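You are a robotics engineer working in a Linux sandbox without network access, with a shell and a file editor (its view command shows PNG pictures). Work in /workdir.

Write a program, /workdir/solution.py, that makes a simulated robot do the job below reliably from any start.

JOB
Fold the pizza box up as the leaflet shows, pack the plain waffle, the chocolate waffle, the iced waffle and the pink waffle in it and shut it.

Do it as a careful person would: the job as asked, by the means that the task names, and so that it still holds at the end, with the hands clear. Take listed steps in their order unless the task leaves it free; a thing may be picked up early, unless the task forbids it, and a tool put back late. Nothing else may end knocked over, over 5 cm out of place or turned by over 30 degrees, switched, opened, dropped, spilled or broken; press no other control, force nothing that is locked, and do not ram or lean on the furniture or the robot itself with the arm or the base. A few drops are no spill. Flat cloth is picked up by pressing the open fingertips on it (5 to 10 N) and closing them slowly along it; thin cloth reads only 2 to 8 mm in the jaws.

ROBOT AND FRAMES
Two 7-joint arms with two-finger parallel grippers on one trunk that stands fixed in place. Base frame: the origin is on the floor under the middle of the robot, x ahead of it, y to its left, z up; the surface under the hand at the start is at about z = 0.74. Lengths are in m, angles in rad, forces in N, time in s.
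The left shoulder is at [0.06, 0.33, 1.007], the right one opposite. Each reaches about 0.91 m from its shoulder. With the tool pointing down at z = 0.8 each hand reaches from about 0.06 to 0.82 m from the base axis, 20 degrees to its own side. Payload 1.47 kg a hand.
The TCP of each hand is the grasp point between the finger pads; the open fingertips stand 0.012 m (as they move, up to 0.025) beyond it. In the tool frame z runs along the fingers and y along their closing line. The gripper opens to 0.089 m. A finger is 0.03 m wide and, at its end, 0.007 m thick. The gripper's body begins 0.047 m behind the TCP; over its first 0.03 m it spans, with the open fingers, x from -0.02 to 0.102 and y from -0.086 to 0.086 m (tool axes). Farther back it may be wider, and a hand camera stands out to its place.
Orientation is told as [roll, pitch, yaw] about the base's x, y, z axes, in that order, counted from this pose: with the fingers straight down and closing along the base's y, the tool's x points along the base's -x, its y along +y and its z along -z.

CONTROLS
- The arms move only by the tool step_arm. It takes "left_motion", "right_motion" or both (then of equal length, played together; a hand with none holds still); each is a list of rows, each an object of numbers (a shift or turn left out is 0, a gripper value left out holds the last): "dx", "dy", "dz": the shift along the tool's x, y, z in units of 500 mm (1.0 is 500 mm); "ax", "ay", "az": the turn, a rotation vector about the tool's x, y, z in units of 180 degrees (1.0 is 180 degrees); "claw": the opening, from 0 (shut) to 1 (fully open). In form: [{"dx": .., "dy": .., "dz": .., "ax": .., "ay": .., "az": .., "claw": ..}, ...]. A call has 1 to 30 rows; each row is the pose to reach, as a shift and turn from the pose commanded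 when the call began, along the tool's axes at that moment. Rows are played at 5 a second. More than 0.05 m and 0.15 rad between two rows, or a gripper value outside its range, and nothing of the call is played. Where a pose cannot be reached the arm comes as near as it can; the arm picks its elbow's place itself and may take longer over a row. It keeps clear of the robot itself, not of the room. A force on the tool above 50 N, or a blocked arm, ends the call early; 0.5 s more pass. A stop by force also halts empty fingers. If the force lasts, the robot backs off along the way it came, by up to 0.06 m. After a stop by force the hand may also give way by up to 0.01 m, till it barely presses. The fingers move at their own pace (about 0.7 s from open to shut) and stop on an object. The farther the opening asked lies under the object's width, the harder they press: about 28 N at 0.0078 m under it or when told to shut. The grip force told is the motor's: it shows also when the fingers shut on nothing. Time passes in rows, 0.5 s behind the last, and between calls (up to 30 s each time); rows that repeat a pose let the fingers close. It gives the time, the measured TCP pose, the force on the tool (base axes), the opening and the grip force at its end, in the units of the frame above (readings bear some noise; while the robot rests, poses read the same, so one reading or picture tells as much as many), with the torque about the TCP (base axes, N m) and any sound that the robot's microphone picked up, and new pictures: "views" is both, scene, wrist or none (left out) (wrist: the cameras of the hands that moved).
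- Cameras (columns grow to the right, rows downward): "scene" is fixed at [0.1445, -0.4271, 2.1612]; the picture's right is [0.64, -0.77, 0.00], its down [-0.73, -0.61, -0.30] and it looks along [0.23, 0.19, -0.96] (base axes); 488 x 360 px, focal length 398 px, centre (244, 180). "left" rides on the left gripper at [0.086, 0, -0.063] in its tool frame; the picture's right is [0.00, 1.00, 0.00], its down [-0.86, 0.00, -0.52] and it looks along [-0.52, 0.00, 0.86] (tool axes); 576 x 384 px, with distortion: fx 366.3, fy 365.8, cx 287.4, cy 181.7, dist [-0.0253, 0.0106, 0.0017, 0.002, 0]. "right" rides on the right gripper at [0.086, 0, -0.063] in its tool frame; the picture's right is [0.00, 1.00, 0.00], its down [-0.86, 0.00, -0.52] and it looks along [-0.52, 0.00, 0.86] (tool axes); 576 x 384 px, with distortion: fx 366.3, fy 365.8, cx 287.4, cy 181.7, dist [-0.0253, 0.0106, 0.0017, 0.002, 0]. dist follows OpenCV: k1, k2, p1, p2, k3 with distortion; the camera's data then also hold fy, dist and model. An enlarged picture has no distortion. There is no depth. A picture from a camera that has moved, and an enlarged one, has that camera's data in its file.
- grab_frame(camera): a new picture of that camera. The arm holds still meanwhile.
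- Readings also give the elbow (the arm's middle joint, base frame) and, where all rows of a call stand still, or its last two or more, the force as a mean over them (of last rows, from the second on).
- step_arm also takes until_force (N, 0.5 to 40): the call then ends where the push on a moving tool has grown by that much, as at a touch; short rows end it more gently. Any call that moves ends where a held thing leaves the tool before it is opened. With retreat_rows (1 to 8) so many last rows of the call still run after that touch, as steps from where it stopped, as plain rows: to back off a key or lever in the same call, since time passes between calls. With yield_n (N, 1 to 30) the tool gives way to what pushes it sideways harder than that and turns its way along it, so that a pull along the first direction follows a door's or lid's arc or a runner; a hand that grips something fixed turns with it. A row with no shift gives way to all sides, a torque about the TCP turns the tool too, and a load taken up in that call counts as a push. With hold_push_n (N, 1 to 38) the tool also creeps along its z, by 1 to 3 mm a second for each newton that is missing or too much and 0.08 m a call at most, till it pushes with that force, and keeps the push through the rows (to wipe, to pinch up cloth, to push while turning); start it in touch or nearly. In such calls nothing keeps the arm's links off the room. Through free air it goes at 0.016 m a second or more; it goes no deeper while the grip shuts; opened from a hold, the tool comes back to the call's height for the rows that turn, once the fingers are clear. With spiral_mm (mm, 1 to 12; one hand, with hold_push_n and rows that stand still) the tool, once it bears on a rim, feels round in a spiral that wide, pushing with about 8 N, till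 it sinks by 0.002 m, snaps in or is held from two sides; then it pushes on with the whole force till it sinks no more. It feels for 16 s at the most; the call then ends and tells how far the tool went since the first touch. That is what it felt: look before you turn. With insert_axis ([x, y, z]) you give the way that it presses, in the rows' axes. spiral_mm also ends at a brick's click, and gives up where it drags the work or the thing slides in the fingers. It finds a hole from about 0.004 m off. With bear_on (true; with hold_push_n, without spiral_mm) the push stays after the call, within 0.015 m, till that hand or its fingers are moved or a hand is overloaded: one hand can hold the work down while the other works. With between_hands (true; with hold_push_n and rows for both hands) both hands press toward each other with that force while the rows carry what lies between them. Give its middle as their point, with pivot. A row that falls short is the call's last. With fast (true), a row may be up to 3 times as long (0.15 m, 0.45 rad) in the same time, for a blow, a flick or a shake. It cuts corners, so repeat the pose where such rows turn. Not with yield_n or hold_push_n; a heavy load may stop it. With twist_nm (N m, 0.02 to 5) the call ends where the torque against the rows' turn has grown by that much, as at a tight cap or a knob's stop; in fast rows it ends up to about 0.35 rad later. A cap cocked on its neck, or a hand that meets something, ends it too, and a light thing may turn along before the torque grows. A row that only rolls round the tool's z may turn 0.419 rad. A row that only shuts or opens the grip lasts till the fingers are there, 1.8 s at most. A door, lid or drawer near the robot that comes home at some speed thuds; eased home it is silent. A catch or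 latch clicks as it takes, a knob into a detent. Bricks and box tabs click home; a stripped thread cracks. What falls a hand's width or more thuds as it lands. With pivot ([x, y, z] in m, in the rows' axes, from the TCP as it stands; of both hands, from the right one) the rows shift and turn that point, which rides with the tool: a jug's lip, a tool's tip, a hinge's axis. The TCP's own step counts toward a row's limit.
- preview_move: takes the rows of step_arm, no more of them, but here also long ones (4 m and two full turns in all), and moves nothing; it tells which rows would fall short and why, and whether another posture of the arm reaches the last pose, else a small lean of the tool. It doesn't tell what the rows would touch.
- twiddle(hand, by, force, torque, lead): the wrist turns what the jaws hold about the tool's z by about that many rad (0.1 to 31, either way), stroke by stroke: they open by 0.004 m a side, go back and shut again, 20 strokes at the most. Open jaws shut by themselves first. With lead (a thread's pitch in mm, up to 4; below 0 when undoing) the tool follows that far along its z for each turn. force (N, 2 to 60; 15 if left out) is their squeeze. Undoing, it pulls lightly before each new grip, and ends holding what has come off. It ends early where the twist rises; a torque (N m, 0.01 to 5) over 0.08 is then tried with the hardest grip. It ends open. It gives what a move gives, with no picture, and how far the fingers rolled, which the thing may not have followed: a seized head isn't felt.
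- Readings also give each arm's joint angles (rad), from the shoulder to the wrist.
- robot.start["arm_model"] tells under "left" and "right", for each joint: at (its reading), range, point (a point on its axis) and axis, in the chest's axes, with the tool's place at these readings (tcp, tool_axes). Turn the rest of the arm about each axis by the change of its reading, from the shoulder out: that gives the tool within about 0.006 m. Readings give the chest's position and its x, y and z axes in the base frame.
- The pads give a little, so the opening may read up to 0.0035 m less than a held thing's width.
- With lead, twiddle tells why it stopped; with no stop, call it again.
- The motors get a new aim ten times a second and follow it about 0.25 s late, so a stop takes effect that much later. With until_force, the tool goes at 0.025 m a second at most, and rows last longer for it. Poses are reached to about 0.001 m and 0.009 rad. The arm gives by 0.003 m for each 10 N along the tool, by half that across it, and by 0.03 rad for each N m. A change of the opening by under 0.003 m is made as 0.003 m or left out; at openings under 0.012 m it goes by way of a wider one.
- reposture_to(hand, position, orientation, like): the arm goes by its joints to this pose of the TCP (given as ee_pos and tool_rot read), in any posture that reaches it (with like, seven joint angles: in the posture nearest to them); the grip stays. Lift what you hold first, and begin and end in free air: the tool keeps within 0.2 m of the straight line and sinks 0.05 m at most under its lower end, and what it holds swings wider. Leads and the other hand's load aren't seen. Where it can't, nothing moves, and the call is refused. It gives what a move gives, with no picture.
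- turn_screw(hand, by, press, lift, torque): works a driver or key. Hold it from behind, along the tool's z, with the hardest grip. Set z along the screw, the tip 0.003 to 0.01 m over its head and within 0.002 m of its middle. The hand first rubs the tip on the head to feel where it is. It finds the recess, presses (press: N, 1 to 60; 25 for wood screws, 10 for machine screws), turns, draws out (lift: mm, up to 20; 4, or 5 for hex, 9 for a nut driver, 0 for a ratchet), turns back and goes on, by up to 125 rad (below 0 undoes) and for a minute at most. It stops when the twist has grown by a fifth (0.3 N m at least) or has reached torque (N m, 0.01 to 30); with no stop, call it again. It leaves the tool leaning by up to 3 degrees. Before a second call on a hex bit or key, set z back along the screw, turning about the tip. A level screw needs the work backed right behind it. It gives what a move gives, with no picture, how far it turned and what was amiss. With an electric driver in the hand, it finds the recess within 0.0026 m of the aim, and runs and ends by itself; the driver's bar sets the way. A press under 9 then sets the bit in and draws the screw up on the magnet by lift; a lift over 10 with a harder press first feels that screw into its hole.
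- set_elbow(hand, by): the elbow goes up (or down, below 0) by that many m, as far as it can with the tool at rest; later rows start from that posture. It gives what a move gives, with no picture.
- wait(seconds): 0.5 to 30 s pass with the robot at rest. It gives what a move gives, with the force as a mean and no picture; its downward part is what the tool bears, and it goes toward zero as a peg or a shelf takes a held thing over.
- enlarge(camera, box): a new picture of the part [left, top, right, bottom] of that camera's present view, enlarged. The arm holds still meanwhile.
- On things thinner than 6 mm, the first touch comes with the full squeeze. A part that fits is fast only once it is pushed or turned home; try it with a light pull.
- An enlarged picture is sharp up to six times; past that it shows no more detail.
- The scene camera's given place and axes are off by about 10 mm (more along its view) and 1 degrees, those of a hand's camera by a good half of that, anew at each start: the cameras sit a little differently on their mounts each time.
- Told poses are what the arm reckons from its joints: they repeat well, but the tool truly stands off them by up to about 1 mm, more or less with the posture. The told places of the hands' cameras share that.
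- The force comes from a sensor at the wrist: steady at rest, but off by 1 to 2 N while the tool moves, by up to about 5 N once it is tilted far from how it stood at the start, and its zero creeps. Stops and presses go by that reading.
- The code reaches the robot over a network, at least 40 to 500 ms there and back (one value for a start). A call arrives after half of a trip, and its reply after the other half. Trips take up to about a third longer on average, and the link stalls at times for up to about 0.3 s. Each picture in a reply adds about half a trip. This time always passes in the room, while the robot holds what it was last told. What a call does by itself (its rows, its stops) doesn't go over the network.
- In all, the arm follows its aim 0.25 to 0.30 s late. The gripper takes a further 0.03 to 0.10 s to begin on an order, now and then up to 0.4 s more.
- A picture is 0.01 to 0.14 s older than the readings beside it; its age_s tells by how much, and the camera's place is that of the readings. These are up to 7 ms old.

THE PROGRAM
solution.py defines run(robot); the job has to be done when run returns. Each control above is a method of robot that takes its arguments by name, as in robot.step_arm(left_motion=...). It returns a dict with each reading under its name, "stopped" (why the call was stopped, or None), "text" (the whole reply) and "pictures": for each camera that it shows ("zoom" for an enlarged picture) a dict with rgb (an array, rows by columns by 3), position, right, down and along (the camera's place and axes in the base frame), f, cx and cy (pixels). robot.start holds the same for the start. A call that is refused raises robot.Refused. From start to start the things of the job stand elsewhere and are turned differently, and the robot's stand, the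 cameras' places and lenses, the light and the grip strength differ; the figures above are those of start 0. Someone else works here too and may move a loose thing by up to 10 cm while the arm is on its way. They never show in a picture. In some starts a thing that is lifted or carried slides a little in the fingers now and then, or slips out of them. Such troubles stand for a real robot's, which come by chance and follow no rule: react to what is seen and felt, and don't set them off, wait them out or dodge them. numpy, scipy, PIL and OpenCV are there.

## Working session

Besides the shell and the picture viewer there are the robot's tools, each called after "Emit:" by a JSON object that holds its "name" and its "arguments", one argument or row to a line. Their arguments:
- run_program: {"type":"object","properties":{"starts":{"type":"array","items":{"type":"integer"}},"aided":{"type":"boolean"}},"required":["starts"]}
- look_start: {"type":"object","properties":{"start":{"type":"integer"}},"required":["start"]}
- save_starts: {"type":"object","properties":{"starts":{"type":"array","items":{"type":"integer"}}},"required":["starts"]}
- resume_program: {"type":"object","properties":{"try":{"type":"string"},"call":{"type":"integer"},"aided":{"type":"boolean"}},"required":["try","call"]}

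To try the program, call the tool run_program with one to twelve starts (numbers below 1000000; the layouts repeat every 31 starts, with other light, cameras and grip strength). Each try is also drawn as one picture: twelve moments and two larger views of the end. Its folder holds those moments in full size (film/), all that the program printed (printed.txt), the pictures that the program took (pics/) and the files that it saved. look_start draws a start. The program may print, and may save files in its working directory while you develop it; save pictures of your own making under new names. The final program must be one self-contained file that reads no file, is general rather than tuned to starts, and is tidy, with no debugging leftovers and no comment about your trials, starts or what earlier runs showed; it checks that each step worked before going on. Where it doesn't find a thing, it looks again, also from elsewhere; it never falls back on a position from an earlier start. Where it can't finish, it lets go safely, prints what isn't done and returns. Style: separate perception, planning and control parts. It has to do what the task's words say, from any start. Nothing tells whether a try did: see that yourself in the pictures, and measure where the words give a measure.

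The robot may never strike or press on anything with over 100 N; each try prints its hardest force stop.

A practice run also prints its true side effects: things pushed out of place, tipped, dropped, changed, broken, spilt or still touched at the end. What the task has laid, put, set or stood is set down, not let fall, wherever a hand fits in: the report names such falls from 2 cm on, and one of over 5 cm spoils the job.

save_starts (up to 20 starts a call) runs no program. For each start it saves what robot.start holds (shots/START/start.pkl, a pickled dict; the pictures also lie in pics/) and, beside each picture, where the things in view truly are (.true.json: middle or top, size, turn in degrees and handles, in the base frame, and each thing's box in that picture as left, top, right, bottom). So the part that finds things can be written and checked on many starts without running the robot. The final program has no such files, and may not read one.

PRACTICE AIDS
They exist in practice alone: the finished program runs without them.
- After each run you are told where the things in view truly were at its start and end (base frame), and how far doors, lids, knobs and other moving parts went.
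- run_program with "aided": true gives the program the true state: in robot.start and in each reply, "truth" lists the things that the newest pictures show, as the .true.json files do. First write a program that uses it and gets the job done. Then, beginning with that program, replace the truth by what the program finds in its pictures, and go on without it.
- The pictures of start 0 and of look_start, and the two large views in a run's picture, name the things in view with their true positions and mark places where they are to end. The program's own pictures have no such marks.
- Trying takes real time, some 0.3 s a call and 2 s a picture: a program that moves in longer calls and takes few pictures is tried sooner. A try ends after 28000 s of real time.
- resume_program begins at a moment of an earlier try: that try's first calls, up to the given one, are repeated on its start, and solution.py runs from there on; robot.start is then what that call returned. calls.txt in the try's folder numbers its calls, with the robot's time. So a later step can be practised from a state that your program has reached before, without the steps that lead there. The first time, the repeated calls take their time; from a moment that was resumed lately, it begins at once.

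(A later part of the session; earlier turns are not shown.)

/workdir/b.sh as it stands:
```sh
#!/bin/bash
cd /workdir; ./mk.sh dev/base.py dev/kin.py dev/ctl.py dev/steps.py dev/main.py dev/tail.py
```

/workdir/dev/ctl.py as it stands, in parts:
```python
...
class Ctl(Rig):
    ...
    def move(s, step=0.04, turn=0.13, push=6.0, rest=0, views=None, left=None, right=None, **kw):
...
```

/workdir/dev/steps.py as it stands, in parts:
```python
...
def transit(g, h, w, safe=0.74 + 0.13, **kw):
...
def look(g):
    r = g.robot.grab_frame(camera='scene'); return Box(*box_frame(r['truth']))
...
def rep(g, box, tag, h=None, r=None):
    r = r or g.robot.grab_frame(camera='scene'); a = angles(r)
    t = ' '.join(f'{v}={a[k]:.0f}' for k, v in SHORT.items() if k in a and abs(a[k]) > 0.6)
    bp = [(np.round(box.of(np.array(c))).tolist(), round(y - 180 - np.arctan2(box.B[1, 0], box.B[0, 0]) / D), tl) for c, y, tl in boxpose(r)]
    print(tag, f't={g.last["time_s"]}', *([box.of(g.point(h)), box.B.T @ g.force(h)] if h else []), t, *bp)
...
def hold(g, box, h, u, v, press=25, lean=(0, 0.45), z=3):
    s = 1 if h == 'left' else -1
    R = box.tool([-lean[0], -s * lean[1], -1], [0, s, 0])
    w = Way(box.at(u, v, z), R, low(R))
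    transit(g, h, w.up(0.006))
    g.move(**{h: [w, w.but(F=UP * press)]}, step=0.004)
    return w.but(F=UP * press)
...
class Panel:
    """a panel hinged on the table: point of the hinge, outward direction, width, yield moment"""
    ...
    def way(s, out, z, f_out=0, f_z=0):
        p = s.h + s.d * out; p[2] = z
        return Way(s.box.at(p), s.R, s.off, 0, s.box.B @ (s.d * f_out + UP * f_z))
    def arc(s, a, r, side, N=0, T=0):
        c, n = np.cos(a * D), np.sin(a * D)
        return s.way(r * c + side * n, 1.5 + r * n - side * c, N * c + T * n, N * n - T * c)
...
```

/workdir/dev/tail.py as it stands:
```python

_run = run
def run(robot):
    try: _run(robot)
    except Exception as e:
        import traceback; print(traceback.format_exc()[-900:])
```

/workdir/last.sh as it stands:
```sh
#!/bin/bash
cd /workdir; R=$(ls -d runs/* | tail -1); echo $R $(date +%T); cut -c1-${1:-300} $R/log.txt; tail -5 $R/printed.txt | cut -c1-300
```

Emit:
{"name": "resume_program", "arguments": {
  "try": "047_start21",
  "call": 201,
  "aided": true
}}

```text
start 21: the program ran to its end; ended at 443 s after 21 calls; force stops 0; side effects: none; picture: runs/048_start21/film.png
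truly, at the start (base frame, m): pizza box middle [0.503, -0.113, 0.741], turned 180.0 degrees; plain waffle middle [0.554, 0.261, 0.757], turned 6.0 degrees; pizza box inside top [0.503, -0.115, 0.743], turned 180.0 degrees; chocolate waffle middle [0.466, 0.256, 0.757], turned 1.0 degrees; iced waffle middle [0.547, 0.386, 0.757], turned -1.0 degrees; pink waffle middle [0.459, 0.381, 0.757], turned 5.0 degrees; pizza box right front ear middle [0.378, 0.02, 0.741], turned to -0.0 degrees (shut 90.0, open 0.0); waffle board middle [0.506, 0.321, 0.744], turned 3.0 degrees; pizza box right side middle [0.378, -0.113, 0.741], turned to 0.0 degrees (shut 90.0, open 0.0); pizza box front wall middle [0.503, 0.018, 0.741], turned to -0.0 degrees (shut 90.0, open 0.0); pizza box wall top middle [0.503, 0.045, 0.741], turned to 0.0 degrees (shut 90.0, open 0.0); pizza box inner wall middle [0.503, 0.072, 0.741], turned to 0.0 degrees (shut 90.0, open 0.0); pizza box right back ear middle [0.378, -0.243, 0.741], turned to 0.0 degrees (shut 90.0, open 0.0); pizza box back wall middle [0.503, -0.244, 0.741], turned to -0.0 degrees (shut 90.0, open 0.0); pizza box left front ear middle [0.629, 0.02, 0.741], turned to -0.0 degrees (shut 90.0, open 0.0); pizza box left side middle [0.629, -0.113, 0.741], turned to 0.0 degrees (shut 90.0, open 0.0)
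truly, at the end (base frame, m): pizza box middle [0.499, -0.02, 0.741], turned -178.0 degrees; plain waffle middle [0.554, 0.261, 0.757], turned 6.0 degrees; pizza box inside top [0.499, -0.022, 0.743], turned -178.0 degrees; chocolate waffle middle [0.466, 0.256, 0.757], turned 1.0 degrees; iced waffle middle [0.547, 0.386, 0.757], turned -1.0 degrees; pizza box wall top middle [0.496, 0.084, 0.789], turned to 94.7 degrees (shut 90.0, open 0.0); pizza box front wall middle [0.496, 0.087, 0.766], turned to 89.4 degrees (shut 90.0, open 0.0); pizza box inner wall middle [0.496, 0.08, 0.765], turned to 84.4 degrees (shut 90.0, open 0.0); pizza box right side middle [0.398, -0.023, 0.766], turned to 89.8 degrees (shut 90.0, open 0.0); pizza box left side middle [0.601, -0.017, 0.766], turned to 89.9 degrees (shut 90.0, open 0.0); pizza box lid middle [0.506, -0.236, 0.842], turned to 15.1 degrees (shut 90.0, open 0.0); pizza box left lid wing middle [0.601, -0.221, 0.857], turned to 96.3 degrees (shut 90.0, open 0.0); pizza box right lid wing middle [0.402, -0.228, 0.856], turned to 69.6 degrees (shut 90.0, open 0.0); pizza box lid flap middle [0.508, -0.289, 0.929], turned to 93.8 degrees (shut 90.0, open 0.0); pizza box right back ear middle [0.428, -0.125, 0.766], turned to 90.5 degrees (shut 90.0, open 0.0); pizza box left back ear middle [0.577, -0.12, 0.766], turned to 91.2 degrees (shut 90.0, open 0.0)
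truly, parts that move: pizza box right front ear turns from 90 (shut) to 0 (open) degrees: -0 at the start, -0 to -0 on the way, -0 at the end; pizza box right side turns from 90 (shut) to 0 (open) degrees: 0 at the start, 0 to 89.9 on the way, 89.8 at the end; pizza box front wall turns from 90 (shut) to 0 (open) degrees: -0 at the start, -0 to 89.4 on the way, 89.4 at the end; pizza box wall top turns from 90 (shut) to 0 (open) degrees: 0 at the start, 0 to 94.8 on the way, 94.7 at the end; pizza box inner wall turns from 90 (shut) to 0 (open) degrees: 0 at the start, 0 to 84.4 on the way, 84.4 at the end; pizza box right back ear turns from 90 (shut) to 0 (open) degrees: 0 at the start, 0 to 92.6 on the way, 90.5 at the end; pizza box back wall turns from 90 (shut) to 0 (open) degrees: -0 at the start, -0 to 90.6 on the way, 32.3 at the end; pizza box left front ear turns from 90 (shut) to 0 (open) degrees: -0 at the start, -0 to -0 on the way, -0 at the end
```

```bash
cd /workdir && ./last.sh 220; tail -1 $(ls -d runs/* | tail -1)/calls.txt
```

```text
runs/048_start21 23:34:22
under t=420.9 [  -0.1 -288.6  140. ] [-0.1 -0.7  0. ] LS=90 RS=90 WT=95 IW=84 BW=39 LW=96 RW=70 FL=94 ([0.0, 0.0, 1.0], -360, 0)
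a t=426.6 [  -0.2 -122.5  228.8] [ 0.1 -0.5  0.4] LS=90 RS=90 WT=95 IW=84 BW=82 LID=7 LW=96 RW=70 FL=94 ([0.0, 0.0, 1.0], -360, 0)
a t=429.8 [ -1.5 -36.8 193.5] [ 0.3 -0.9  0.5] LS=90 RS=90 WT=95 IW=84 BW=90 LID=26 LW=96 RW=70 FL=94 ([0.0, 1.0, 2.0], -360, 0)
shut 35 t=432.0 [ -1.7 -21.3 167.4] [ 0.3 -0.8  0.6] LS=90 WT=95 IW=84 BW=90 LID=35 LW=96 RW=70 FL=94 ([0.0, 1.0, 1.0], -360, 0)
shut 45 t=434.1 [ -0.4 -13.5 146.9] [-3.2 -4.4 11. ] LS=90 WT=95 IW=84 BW=91 LID=42 LW=96 RW=68 FL=94 ([0.0, 2.0, 1.0], -360, 0)
off t=437.3 LS=90 RS=90 LB=91 RB=90 FW=89 WT=95 IW=84 BW=32 LID=15 LW=96 RW=70 FL=94 ([0.0, 2.0, 1.0], -360, 0)
off t=440.6 LS=90 RS=90 LB=91 RB=90 FW=89 WT=95 IW=84 BW=32 LID=15 LW=96 RW=70 FL=94 ([0.0, 2.0, 1.0], -360, 0)
222 442.8 s step_arm
```

```bash
cd /workdir && cat > dev/main.py <<'E'

def run(robot):
    g = Ctl(robot); box = look(g); h = 'right'
    grip = hold(g, box, 'left', 15, -205, 20)
    P = Panel(box, (-97.2, -300), -U, 38, 0.31, -V)
    transit(g, h, P.way(30, 25))
    def go(a, T=0, wait=0):
        g.move(right=[P.arc(x, 30, 1.5, 0, T) for x in a], step=0.008, rest=2); rep(g, box, f'at {a[-1]} {T}', h)
        if wait: g.last = g.robot.wait(seconds=wait); rep(g, box, 'waited', h)
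    def back(): g.move(right=[P.arc(x, 30, 1.5) for x in (140, 115, 90, 60)], step=0.015); rep(g, box, 'back')
    go([75, 90], 1, 1); go([105, 120], 3, 20); back()
    go([90, 120, 140], 4); go([160], 5); back()
    go([90, 120, 140, 160], 5, 20); back()
    for T in (8, 12, 18):
        go([90, 120, 140, 160], 3); go([172], T); back()
E
./b.sh
```

```text
(no output)
```

Emit:
{"name": "resume_program", "arguments": {
  "try": "044_start21",
  "call": 183,
  "aided": true
}}

```text
start 21: the program ran to its end; ended at 463 s after 44 calls; force stops 0; side effects: picnic lid is still touched; picnic right dust is still touched; picture: runs/049_start21/film.png
truly, at the start (base frame, m): pizza box middle [0.503, -0.113, 0.741], turned 180.0 degrees; plain waffle middle [0.554, 0.261, 0.757], turned 6.0 degrees; pizza box inside top [0.503, -0.115, 0.743], turned 180.0 degrees; chocolate waffle middle [0.466, 0.256, 0.757], turned 1.0 degrees; iced waffle middle [0.547, 0.386, 0.757], turned -1.0 degrees; pink waffle middle [0.459, 0.381, 0.757], turned 5.0 degrees; pizza box right front ear middle [0.378, 0.02, 0.741], turned to -0.0 degrees (shut 90.0, open 0.0); waffle board middle [0.506, 0.321, 0.744], turned 3.0 degrees; pizza box right side middle [0.378, -0.113, 0.741], turned to 0.0 degrees (shut 90.0, open 0.0); pizza box front wall middle [0.503, 0.018, 0.741], turned to -0.0 degrees (shut 90.0, open 0.0); pizza box wall top middle [0.503, 0.045, 0.741], turned to 0.0 degrees (shut 90.0, open 0.0); pizza box inner wall middle [0.503, 0.072, 0.741], turned to 0.0 degrees (shut 90.0, open 0.0); pizza box right back ear middle [0.378, -0.243, 0.741], turned to 0.0 degrees (shut 90.0, open 0.0); pizza box back wall middle [0.503, -0.244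, 0.741], turned to -0.0 degrees (shut 90.0, open 0.0); pizza box left front ear middle [0.629, 0.02, 0.741], turned to -0.0 degrees (shut 90.0, open 0.0); pizza box left side middle [0.629, -0.113, 0.741], turned to 0.0 degrees (shut 90.0, open 0.0)
truly, at the end (base frame, m): pizza box middle [0.499, -0.022, 0.742], turned -178.0 degrees; plain waffle middle [0.554, 0.261, 0.757], turned 6.0 degrees; chocolate waffle middle [0.466, 0.256, 0.757], turned 1.0 degrees; iced waffle middle [0.547, 0.386, 0.757], turned -1.0 degrees; pink waffle middle [0.459, 0.381, 0.757], turned 5.0 degrees; pizza box right lid wing middle [0.407, -0.284, 0.76], turned to 82.3 degrees (shut 90.0, open 0.0); pizza box lid middle [0.507, -0.278, 0.741], turned to 0.0 degrees (shut 90.0, open 0.0); pizza box left lid wing middle [0.602, -0.278, 0.76], turned to 96.3 degrees (shut 90.0, open 0.0); pizza box lid flap middle [0.51, -0.378, 0.761], turned to 95.0 degrees (shut 90.0, open 0.0); pizza box left side middle [0.601, -0.019, 0.766], turned to 89.9 degrees (shut 90.0, open 0.0); pizza box right side middle [0.398, -0.025, 0.766], turned to 89.9 degrees (shut 90.0, open 0.0); pizza box inner wall middle [0.496, 0.078, 0.765], turned to 84.4 degrees (shut 90.0, open 0.0); pizza box wall top middle [0.496, 0.082, 0.789], turned to 94.8 degrees (shut 90.0, open 0.0); pizza box leaflet middle [0.93, -0.082, 0.873], turned -81.0 degrees
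truly, parts that move: pizza box right front ear turns from 90 (shut) to 0 (open) degrees: -0 at the start, -0 to -0 on the way, -0 at the end; pizza box right side turns from 90 (shut) to 0 (open) degrees: 0 at the start, 0 to 89.9 on the way, 89.9 at the end; pizza box front wall turns from 90 (shut) to 0 (open) degrees: -0 at the start, -0 to -0 on the way, -0 at the end; pizza box wall top turns from 90 (shut) to 0 (open) degrees: 0 at the start, 0 to 94.8 on the way, 94.8 at the end; pizza box inner wall turns from 90 (shut) to 0 (open) degrees: 0 at the start, 0 to 84.4 on the way, 84.4 at the end; pizza box right back ear turns from 90 (shut) to 0 (open) degrees: 0 at the start, 0 to 0 on the way, 0 at the end; pizza box back wall turns from 90 (shut) to 0 (open) degrees: -0 at the start, -0 to -0 on the way, -0 at the end; pizza box left front ear turns from 90 (shut) to 0 (open) degrees: -0 at the start, -0 to -0 on the way, -0 at the end
```

```bash
cd /workdir && ./last.sh 220 | sed 's/LS=90 RS=90//; s/WT=95 IW=84//'
```

```text
runs/049_start21 23:38:28
at 90 1 t=379.0 [ -97.9 -299.8   32.6] [-0.4  0.   0.8]   LW=96 RW=94 FL=95 ([0.0, 0.0, 2.0], -360, 0)
waited t=381.2 [ -98.3 -299.8   32.6] [-0.2  0.3  2.4]   LW=96 RW=93 FL=95 ([0.0, 0.0, 2.0], -360, 0)
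at 120 3 t=383.1 [ -82.8 -300.    27.9] [-1.8 -1.4  1.4]   LW=96 RW=120 FL=95 ([0.0, 0.0, 2.0], -360, 0)
waited t=404.3 [ -82.8 -299.9   27.9] [-2.2 -1.5  1. ]   LW=96 RW=120 FL=95 ([0.0, 0.0, 2.0], -360, 0)
back t=406.4   LW=96 RW=80 FL=95 ([0.0, 0.0, 2.0], -360, 0)
at 140 4 t=409.2 [ -74.6 -300.1   21.9] [-1.5 -0.   3.1]   LW=96 RW=139 FL=95 ([0.0, 0.0, 2.0], -360, 0)
at 160 5 t=411.1 [ -68.7 -300.1   13.9] [-0.3 -0.4  4.6]   LW=96 RW=157 FL=95 ([0.0, 0.0, 2.0], -360, 0)
back t=413.4   LW=96 RW=79 FL=95 ([0.0, 0.0, 2.0], -360, 0)
at 160 5 t=416.6 [ -68.3 -300.3   13.4] [-0.5 -1.1  4.5]   LW=96 RW=158 FL=95 ([0.0, 0.0, 2.0], -360, 0)
waited t=437.7 [ -68.4 -300.2   13.4] [-0.4 -1.4  4.6]   LW=96 RW=158 FL=95 ([0.0, 0.0, 2.0], -360, 0)
back t=439.9   LW=96 RW=79 FL=95 ([0.0, 0.0, 2.0], -360, 0)
at 160 3 t=443.0 [ -69.1 -299.8   13.9] [-0.6 -0.1  4.2]   LW=96 RW=156 FL=95 ([0.0, 0.0, 2.0], -360, 0)
at 172 8 t=444.8 [ -66.7 -300.     6.1] [1.9 0.4 5. ]   LW=96 RW=172 FL=95 ([0.0, 0.0, 2.0], -360, 0)
back t=447.2   LW=96 RW=81 FL=95 ([0.0, 0.0, 2.0], -360, 0)
at 160 3 t=450.4 [ -69.  -300.    13.3] [-0.8 -0.4  3.7]   LW=96 RW=158 FL=95 ([0.0, 0.0, 2.0], -360, 0)
at 172 12 t=452.3 [ -67.4 -300.     5.7] [0.4 0.6 9.1]   LW=96 RW=172 FL=95 ([0.0, 0.0, 2.0], -360, 0)
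back t=454.7   LW=96 RW=80 FL=95 ([0.0, 0.0, 2.0], -360, 0)
at 160 3 t=457.8 [ -69.3 -300.    13.3] [-1.1 -0.6  3.5]   LW=96 RW=157 FL=95 ([0.0, 0.0, 2.0], -360, 0)
at 172 18 t=460.0 [ -67.3 -300.1    5.7] [-0.3  0.3 14.8]   LW=96 RW=172 FL=95 ([0.0, 0.0, 2.0], -360, 0)
back t=462.6   LW=96 RW=82 FL=95 ([0.0, 0.0, 2.0], -360, 0)
```

```bash
cd /workdir; ls; cat b.sh last.sh; cat dev/base.py dev/ctl.py
```

```text
__pycache__
b.sh
dev
last.sh
mk.sh
pics
runs
shots
solution.py
start0
tmp
#!/bin/bash
cd /workdir; ./mk.sh dev/base.py dev/kin.py dev/ctl.py dev/steps.py dev/main.py dev/tail.py
#!/bin/bash
cd /workdir; R=$(ls -d runs/* | tail -1); echo $R $(date +%T); cut -c1-${1:-300} $R/log.txt; tail -5 $R/printed.txt | cut -c1-300
import json
import numpy as np
from scipy.spatial.transform import Rotation as Rot

R0 = np.diag([-1.0, 1.0, -1.0])
def rx(a): return Rot.from_rotvec([a, 0, 0]).as_matrix()
def ry(a): return Rot.from_rotvec([0, a, 0]).as_matrix()
def rz(a): return Rot.from_rotvec([0, 0, a]).as_matrix()
def rvec(R): return Rot.from_matrix(R).as_rotvec()
def rmat(v): return Rot.from_rotvec(v).as_matrix()
def unit(v):
    v = np.asarray(v, float); return v / np.linalg.norm(v)
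def rpy_to_R(r): return rz(r[2]) @ ry(r[1]) @ rx(r[0]) @ R0
def R_to_rpy(R): return Rot.from_matrix(R @ R0).as_euler('xyz')
D = np.pi / 180

class Rig:
    def __init__(s, robot):
        s.robot = robot; s.last = robot.start; s.cmd = {}; s.claw = {}; s.n = 0
        for h in ('left', 'right'):
            s.cmd[h] = s.pose(h); s.claw[h] = min(1, s.last[h + '_opening'] / 0.0887)
    def pose(s, h): return np.array(s.last[h + '_ee_pos']), rpy_to_R(s.last[h + '_tool_rot'])
    def force(s, h): return np.array(s.last.get(h + '_mean force', s.last[h + '_ft_force']))
    def path(s, h, wps, step=0.04, turn=0.13):
        p, R = s.cmd[h]; c = s.claw[h]; out = []
        for w in wps:
            q = p if w[0] is None else np.array(w[0], float); S = R if w[1] is None else w[1]
            d = w[2] if len(w) > 2 and w[2] is not None else c
            v = rvec(R.T @ S)
            n = max(1, int(np.ceil(max(np.linalg.norm(q - p) / step, np.linalg.norm(v) / turn) - 1e-6)))
            for k in range(1, n + 1):
                t = k / n; out.append((p + (q - p) * t, R @ rmat(v * t), c + (d - c) * t))
            p, R, c = q, S, d
        return out
    def rows(s, h, poses):
        p, R = s.cmd[h]; out = []
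        for q, S, c in poses:
            d = R.T @ (q - p) / 0.5; a = rvec(R.T @ S) / np.pi
            out.append(dict(dx=d[0], dy=d[1], dz=d[2], ax=a[0], ay=a[1], az=a[2], claw=float(np.clip(c, 0, 1))))
        return [{k: float(v) for k, v in r.items()} for r in out]
    def play(s, plans, views=None, **kw):
        n = max(len(v) for v in plans.values())
        plans = {h: v + [v[-1]] * (n - len(v)) for h, v in plans.items()}
        for i in range(0, n, 30):
            args = {h + '_motion': s.rows(h, v[i:i + 30]) for h, v in plans.items()}
            if views and i + 30 >= n: args['views'] = views
            r = s.last = s.robot.step_arm(**args, **kw); s.n += 1
            for h, v in plans.items():
                e = v[i:i + 30][-1]; s.claw[h] = e[2]
                s.cmd[h] = s.pose(h) if r['stopped'] else (e[0], e[1])
            notes = [l for l in r['text'].split('\n') if not l.startswith(('time_s', 'left_', 'right_', 'chest', 'left joints', 'right joints'))]
            notes = [l for l in notes if 'changed by as much as was asked' not in l and not l.startswith('stops so far')]
            if notes: print('  note:', notes)
            for h in plans:
                if any(l.startswith(h + ' hand out of reach') for l in notes): s.cmd[h] = s.pose(h)
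            if r['stopped']: break
        return r
    def go(s, step=0.04, turn=0.13, views=None, left=None, right=None, **kw):
        plans = {h: s.path(h, w, step, turn) for h, w in (('left', left), ('right', right)) if w}
        return s.play(plans, views, **kw)
    def show(s, tag=''):
        t = f'[{s.n}] {tag} t={s.last["time_s"]}'
        for h in ('left', 'right'):
            p, R = s.pose(h)
            t += f' | {h[0]} p={(p-[0,0,.74])*1000} e={(p-s.cmd[h][0])*1000} F={s.force(h)} o={s.last[h+"_opening"]}'
        print(t)
    def zoom(s, cam, pt, half):
        """enlarge round the base-frame point, half = half height in px"""
        if cam == 'scene': c = s.robot.start['pictures']['scene'] if 'scene' in s.robot.start.get('pictures', {}) else s.scene; W, H = 488, 360
        else:
            p, R = s.pose(cam); W, H = 576, 384
            c = dict(position=p + R @ [0.086, 0, -0.063], right=R @ [0, 1, 0], down=R @ [-.856, 0, -.517], along=R @ [-.517, 0, .856], f=366, cx=287, cy=182)
        d = np.array(pt) - c['position']; z = d @ c['along']
        x = c['cx'] + c['f'] * (d @ c['right']) / z; y = c['cy'] + c['f'] * (d @ c['down']) / z
        hw = half * W / H
        x = np.clip(x, hw, W - hw); y = np.clip(y, half, H - half)
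        r = s.robot.enlarge(camera=cam, box=[int(x - hw), int(y - half), int(x + hw), int(y + half)]); s.n += 1
        return r
def box_frame(truth):
    b = [t for t in truth if t['name'] == 'pizza box'][0]
    return np.array([b['centre'][0], b['centre'][1], 0.74]), rz((b['yaw'] - 180) * D)
def toolR(z, x):
    z = unit(z); x = unit(np.array(x, float) - z * (np.array(x, float) @ z)); return np.column_stack([x, np.cross(z, x), z])

TIP = 0.025
def angles(r):
    return {t['name'][10:]: t['now'] for t in r.get('truth', []) if 'now' in t}
def boxpose(r):
    return [(t['centre'], t['yaw'], t['tilt']) for t in r.get('truth', []) if t['name'] == 'pizza box']
def tipz(op): return 0.0121 + np.sqrt(0.055 ** 2 - (op / 2 - 0.009) ** 2) - 0.042039
def pad(pt, R, side, op=0.0889):
    """TCP that puts the tip edge of the pad of the finger on tool-y side `side` at pt"""
    return np.array(pt) - R @ [0, side * op / 2, tipz(op)]
_log = open('log.txt', 'w')
_print = print
def print(*a):
    _print(*a, file=_log); _log.flush()
np.set_printoptions(precision=1, suppress=True, linewidth=200)
def corner(R, side, op=0.0889):
    """lowest corner of that pad's face, in tool axes"""
    return np.array([-0.015 * np.sign(R[2, 0]), side * op / 2, tipz(op) - 0.0015])
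def corner(R, side, op=0.0889):
    s = -np.sign(R[2, 0]) if abs(R[2, 0]) > 0.02 else 0
    return np.array([0.0155 * s, side * op / 2, tipz(op) + 0.0003])
import pickle
_rec = []
_play = Rig.play
def _play2(s, plans, views=None, **kw):
    r = _play(s, plans, views, **kw)
    _rec.append({h: dict(q=r[h + '_joint angles'], cmd=s.cmd[h], pose=s.pose(h), F=s.force(h), T=r[h + '_ft_torque']) for h in ('left', 'right')})
    pickle.dump(_rec, open('rec.pkl', 'wb'))
    return r
Rig.play = _play2

JOINT_GIVE = np.array([1.0, 0.86, 1.09, 1.29, 1.7, 1.2, 1.2]) * 1e-3
ZERO = np.zeros(3)
class Stop(Exception): pass
class Way:
    """tool point `off` (tool axes) at `p`, tool turned R, opening claw, force F on the tool at that point"""
    def __init__(s, p, R, off=ZERO, claw=0.0, F=ZERO):
        s.p, s.R, s.off, s.claw, s.F = np.array(p, float), R, np.array(off, float), claw, np.array(F, float)
    def but(s, **kw):
        d = dict(p=s.p, R=s.R, off=s.off, claw=s.claw, F=s.F); d.update(kw); return Way(**d)
    def up(s, dz): return s.but(p=s.p + [0, 0, dz], F=ZERO)
    def about(s, off): return s.but(p=s.p + s.R @ (np.array(off) - s.off), off=off)
    @property
    def tcp(s): return s.p - s.R @ s.off
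def blend(a, b, t):
    a = a.about(b.off)
    return Way(a.p + (b.p - a.p) * t, a.R @ rmat(rvec(a.R.T @ b.R) * t), b.off, a.claw + (b.claw - a.claw) * t, a.F + (b.F - a.F) * t)
class Ctl(Rig):
    def __init__(s, robot):
        super().__init__(robot)
        s.chain = {k: Chain(robot.start, k) for k in ('left', 'right')}
        s.way = {h: Way(*s.cmd[h], claw=s.claw[h]) for h in s.cmd}
    def joints(s, h): return np.array(s.last[h + '_joint angles'])
    def command(s, h, w):
        p = w.tcp
        if not w.F.any(): return p, w.R, w.claw
        q, _ = s.chain[h].ik(p, w.R, s.joints(h), iters=6)
        x, _, P, A = s.chain[h].fk(q)
        J = np.vstack([np.cross(A, x - P).T, A.T]); T = np.cross(w.R @ w.off, w.F)
        e = J @ (JOINT_GIVE * (J.T @ np.r_[w.F, T]))
        z = w.R[:, 2]
        e[:3] += 2e-4 * w.F + 1e-4 * z * (z @ w.F); e[3:] += 0.029 * T
        return p - e[:3], rmat(-e[3:]) @ w.R, w.claw
    def move(s, step=0.04, turn=0.13, push=6.0, rest=0, views=None, left=None, right=None, **kw):
        ways = {h: (w if isinstance(w, list) else [w]) for h, w in (('left', left), ('right', right)) if w is not None}
        n = max(map(len, ways.values())); plans = {h: [] for h in ways}
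        for i in range(n):
            legs = {h: (s.way[h], w[min(i, len(w) - 1)]) for h, w in ways.items()}
            m = max(max(np.linalg.norm(b.tcp - a.tcp) / step, np.linalg.norm(rvec(a.R.T @ b.R)) / turn, np.linalg.norm(b.F - a.F) / push) for a, b in legs.values())
            m = max(1, int(np.ceil(m - 1e-6)))
            for h, (a, b) in legs.items():
                plans[h] += [s.command(h, blend(a, b, (k + 1) / m)) for k in range(m)]; s.way[h] = b
        for h in plans: plans[h] += [plans[h][-1]] * rest
        r = s.play(plans, views, **kw)
        if (r['stopped'] and not kw) or 'out of reach' in r['text']: raise Stop()
        if r['stopped']:
            for h in s.way: s.cmd[h] = s.pose(h); s.way[h] = Way(*s.cmd[h], claw=s.claw[h])
        return r
    def point(s, h, off=None):
        p, R = s.pose(h); return p + R @ (s.way[h].off if off is None else off)
    def jump(s, h, w, q=None):
        posture(s, h, w.tcp, w.R, q); s.way[h] = w.but(claw=s.claw[h])
def low(R, op=0.0):
    """lowest corner/edge of the closed fingertip in tool axes"""
    sx = -np.sign(R[2, 0]) * (abs(R[2, 0]) > 0.02); sy = -np.sign(R[2, 1]) * (abs(R[2, 1]) > 0.02)
    return np.array([0.0155 * sx, 0.007 * sy, 0.0253])
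```

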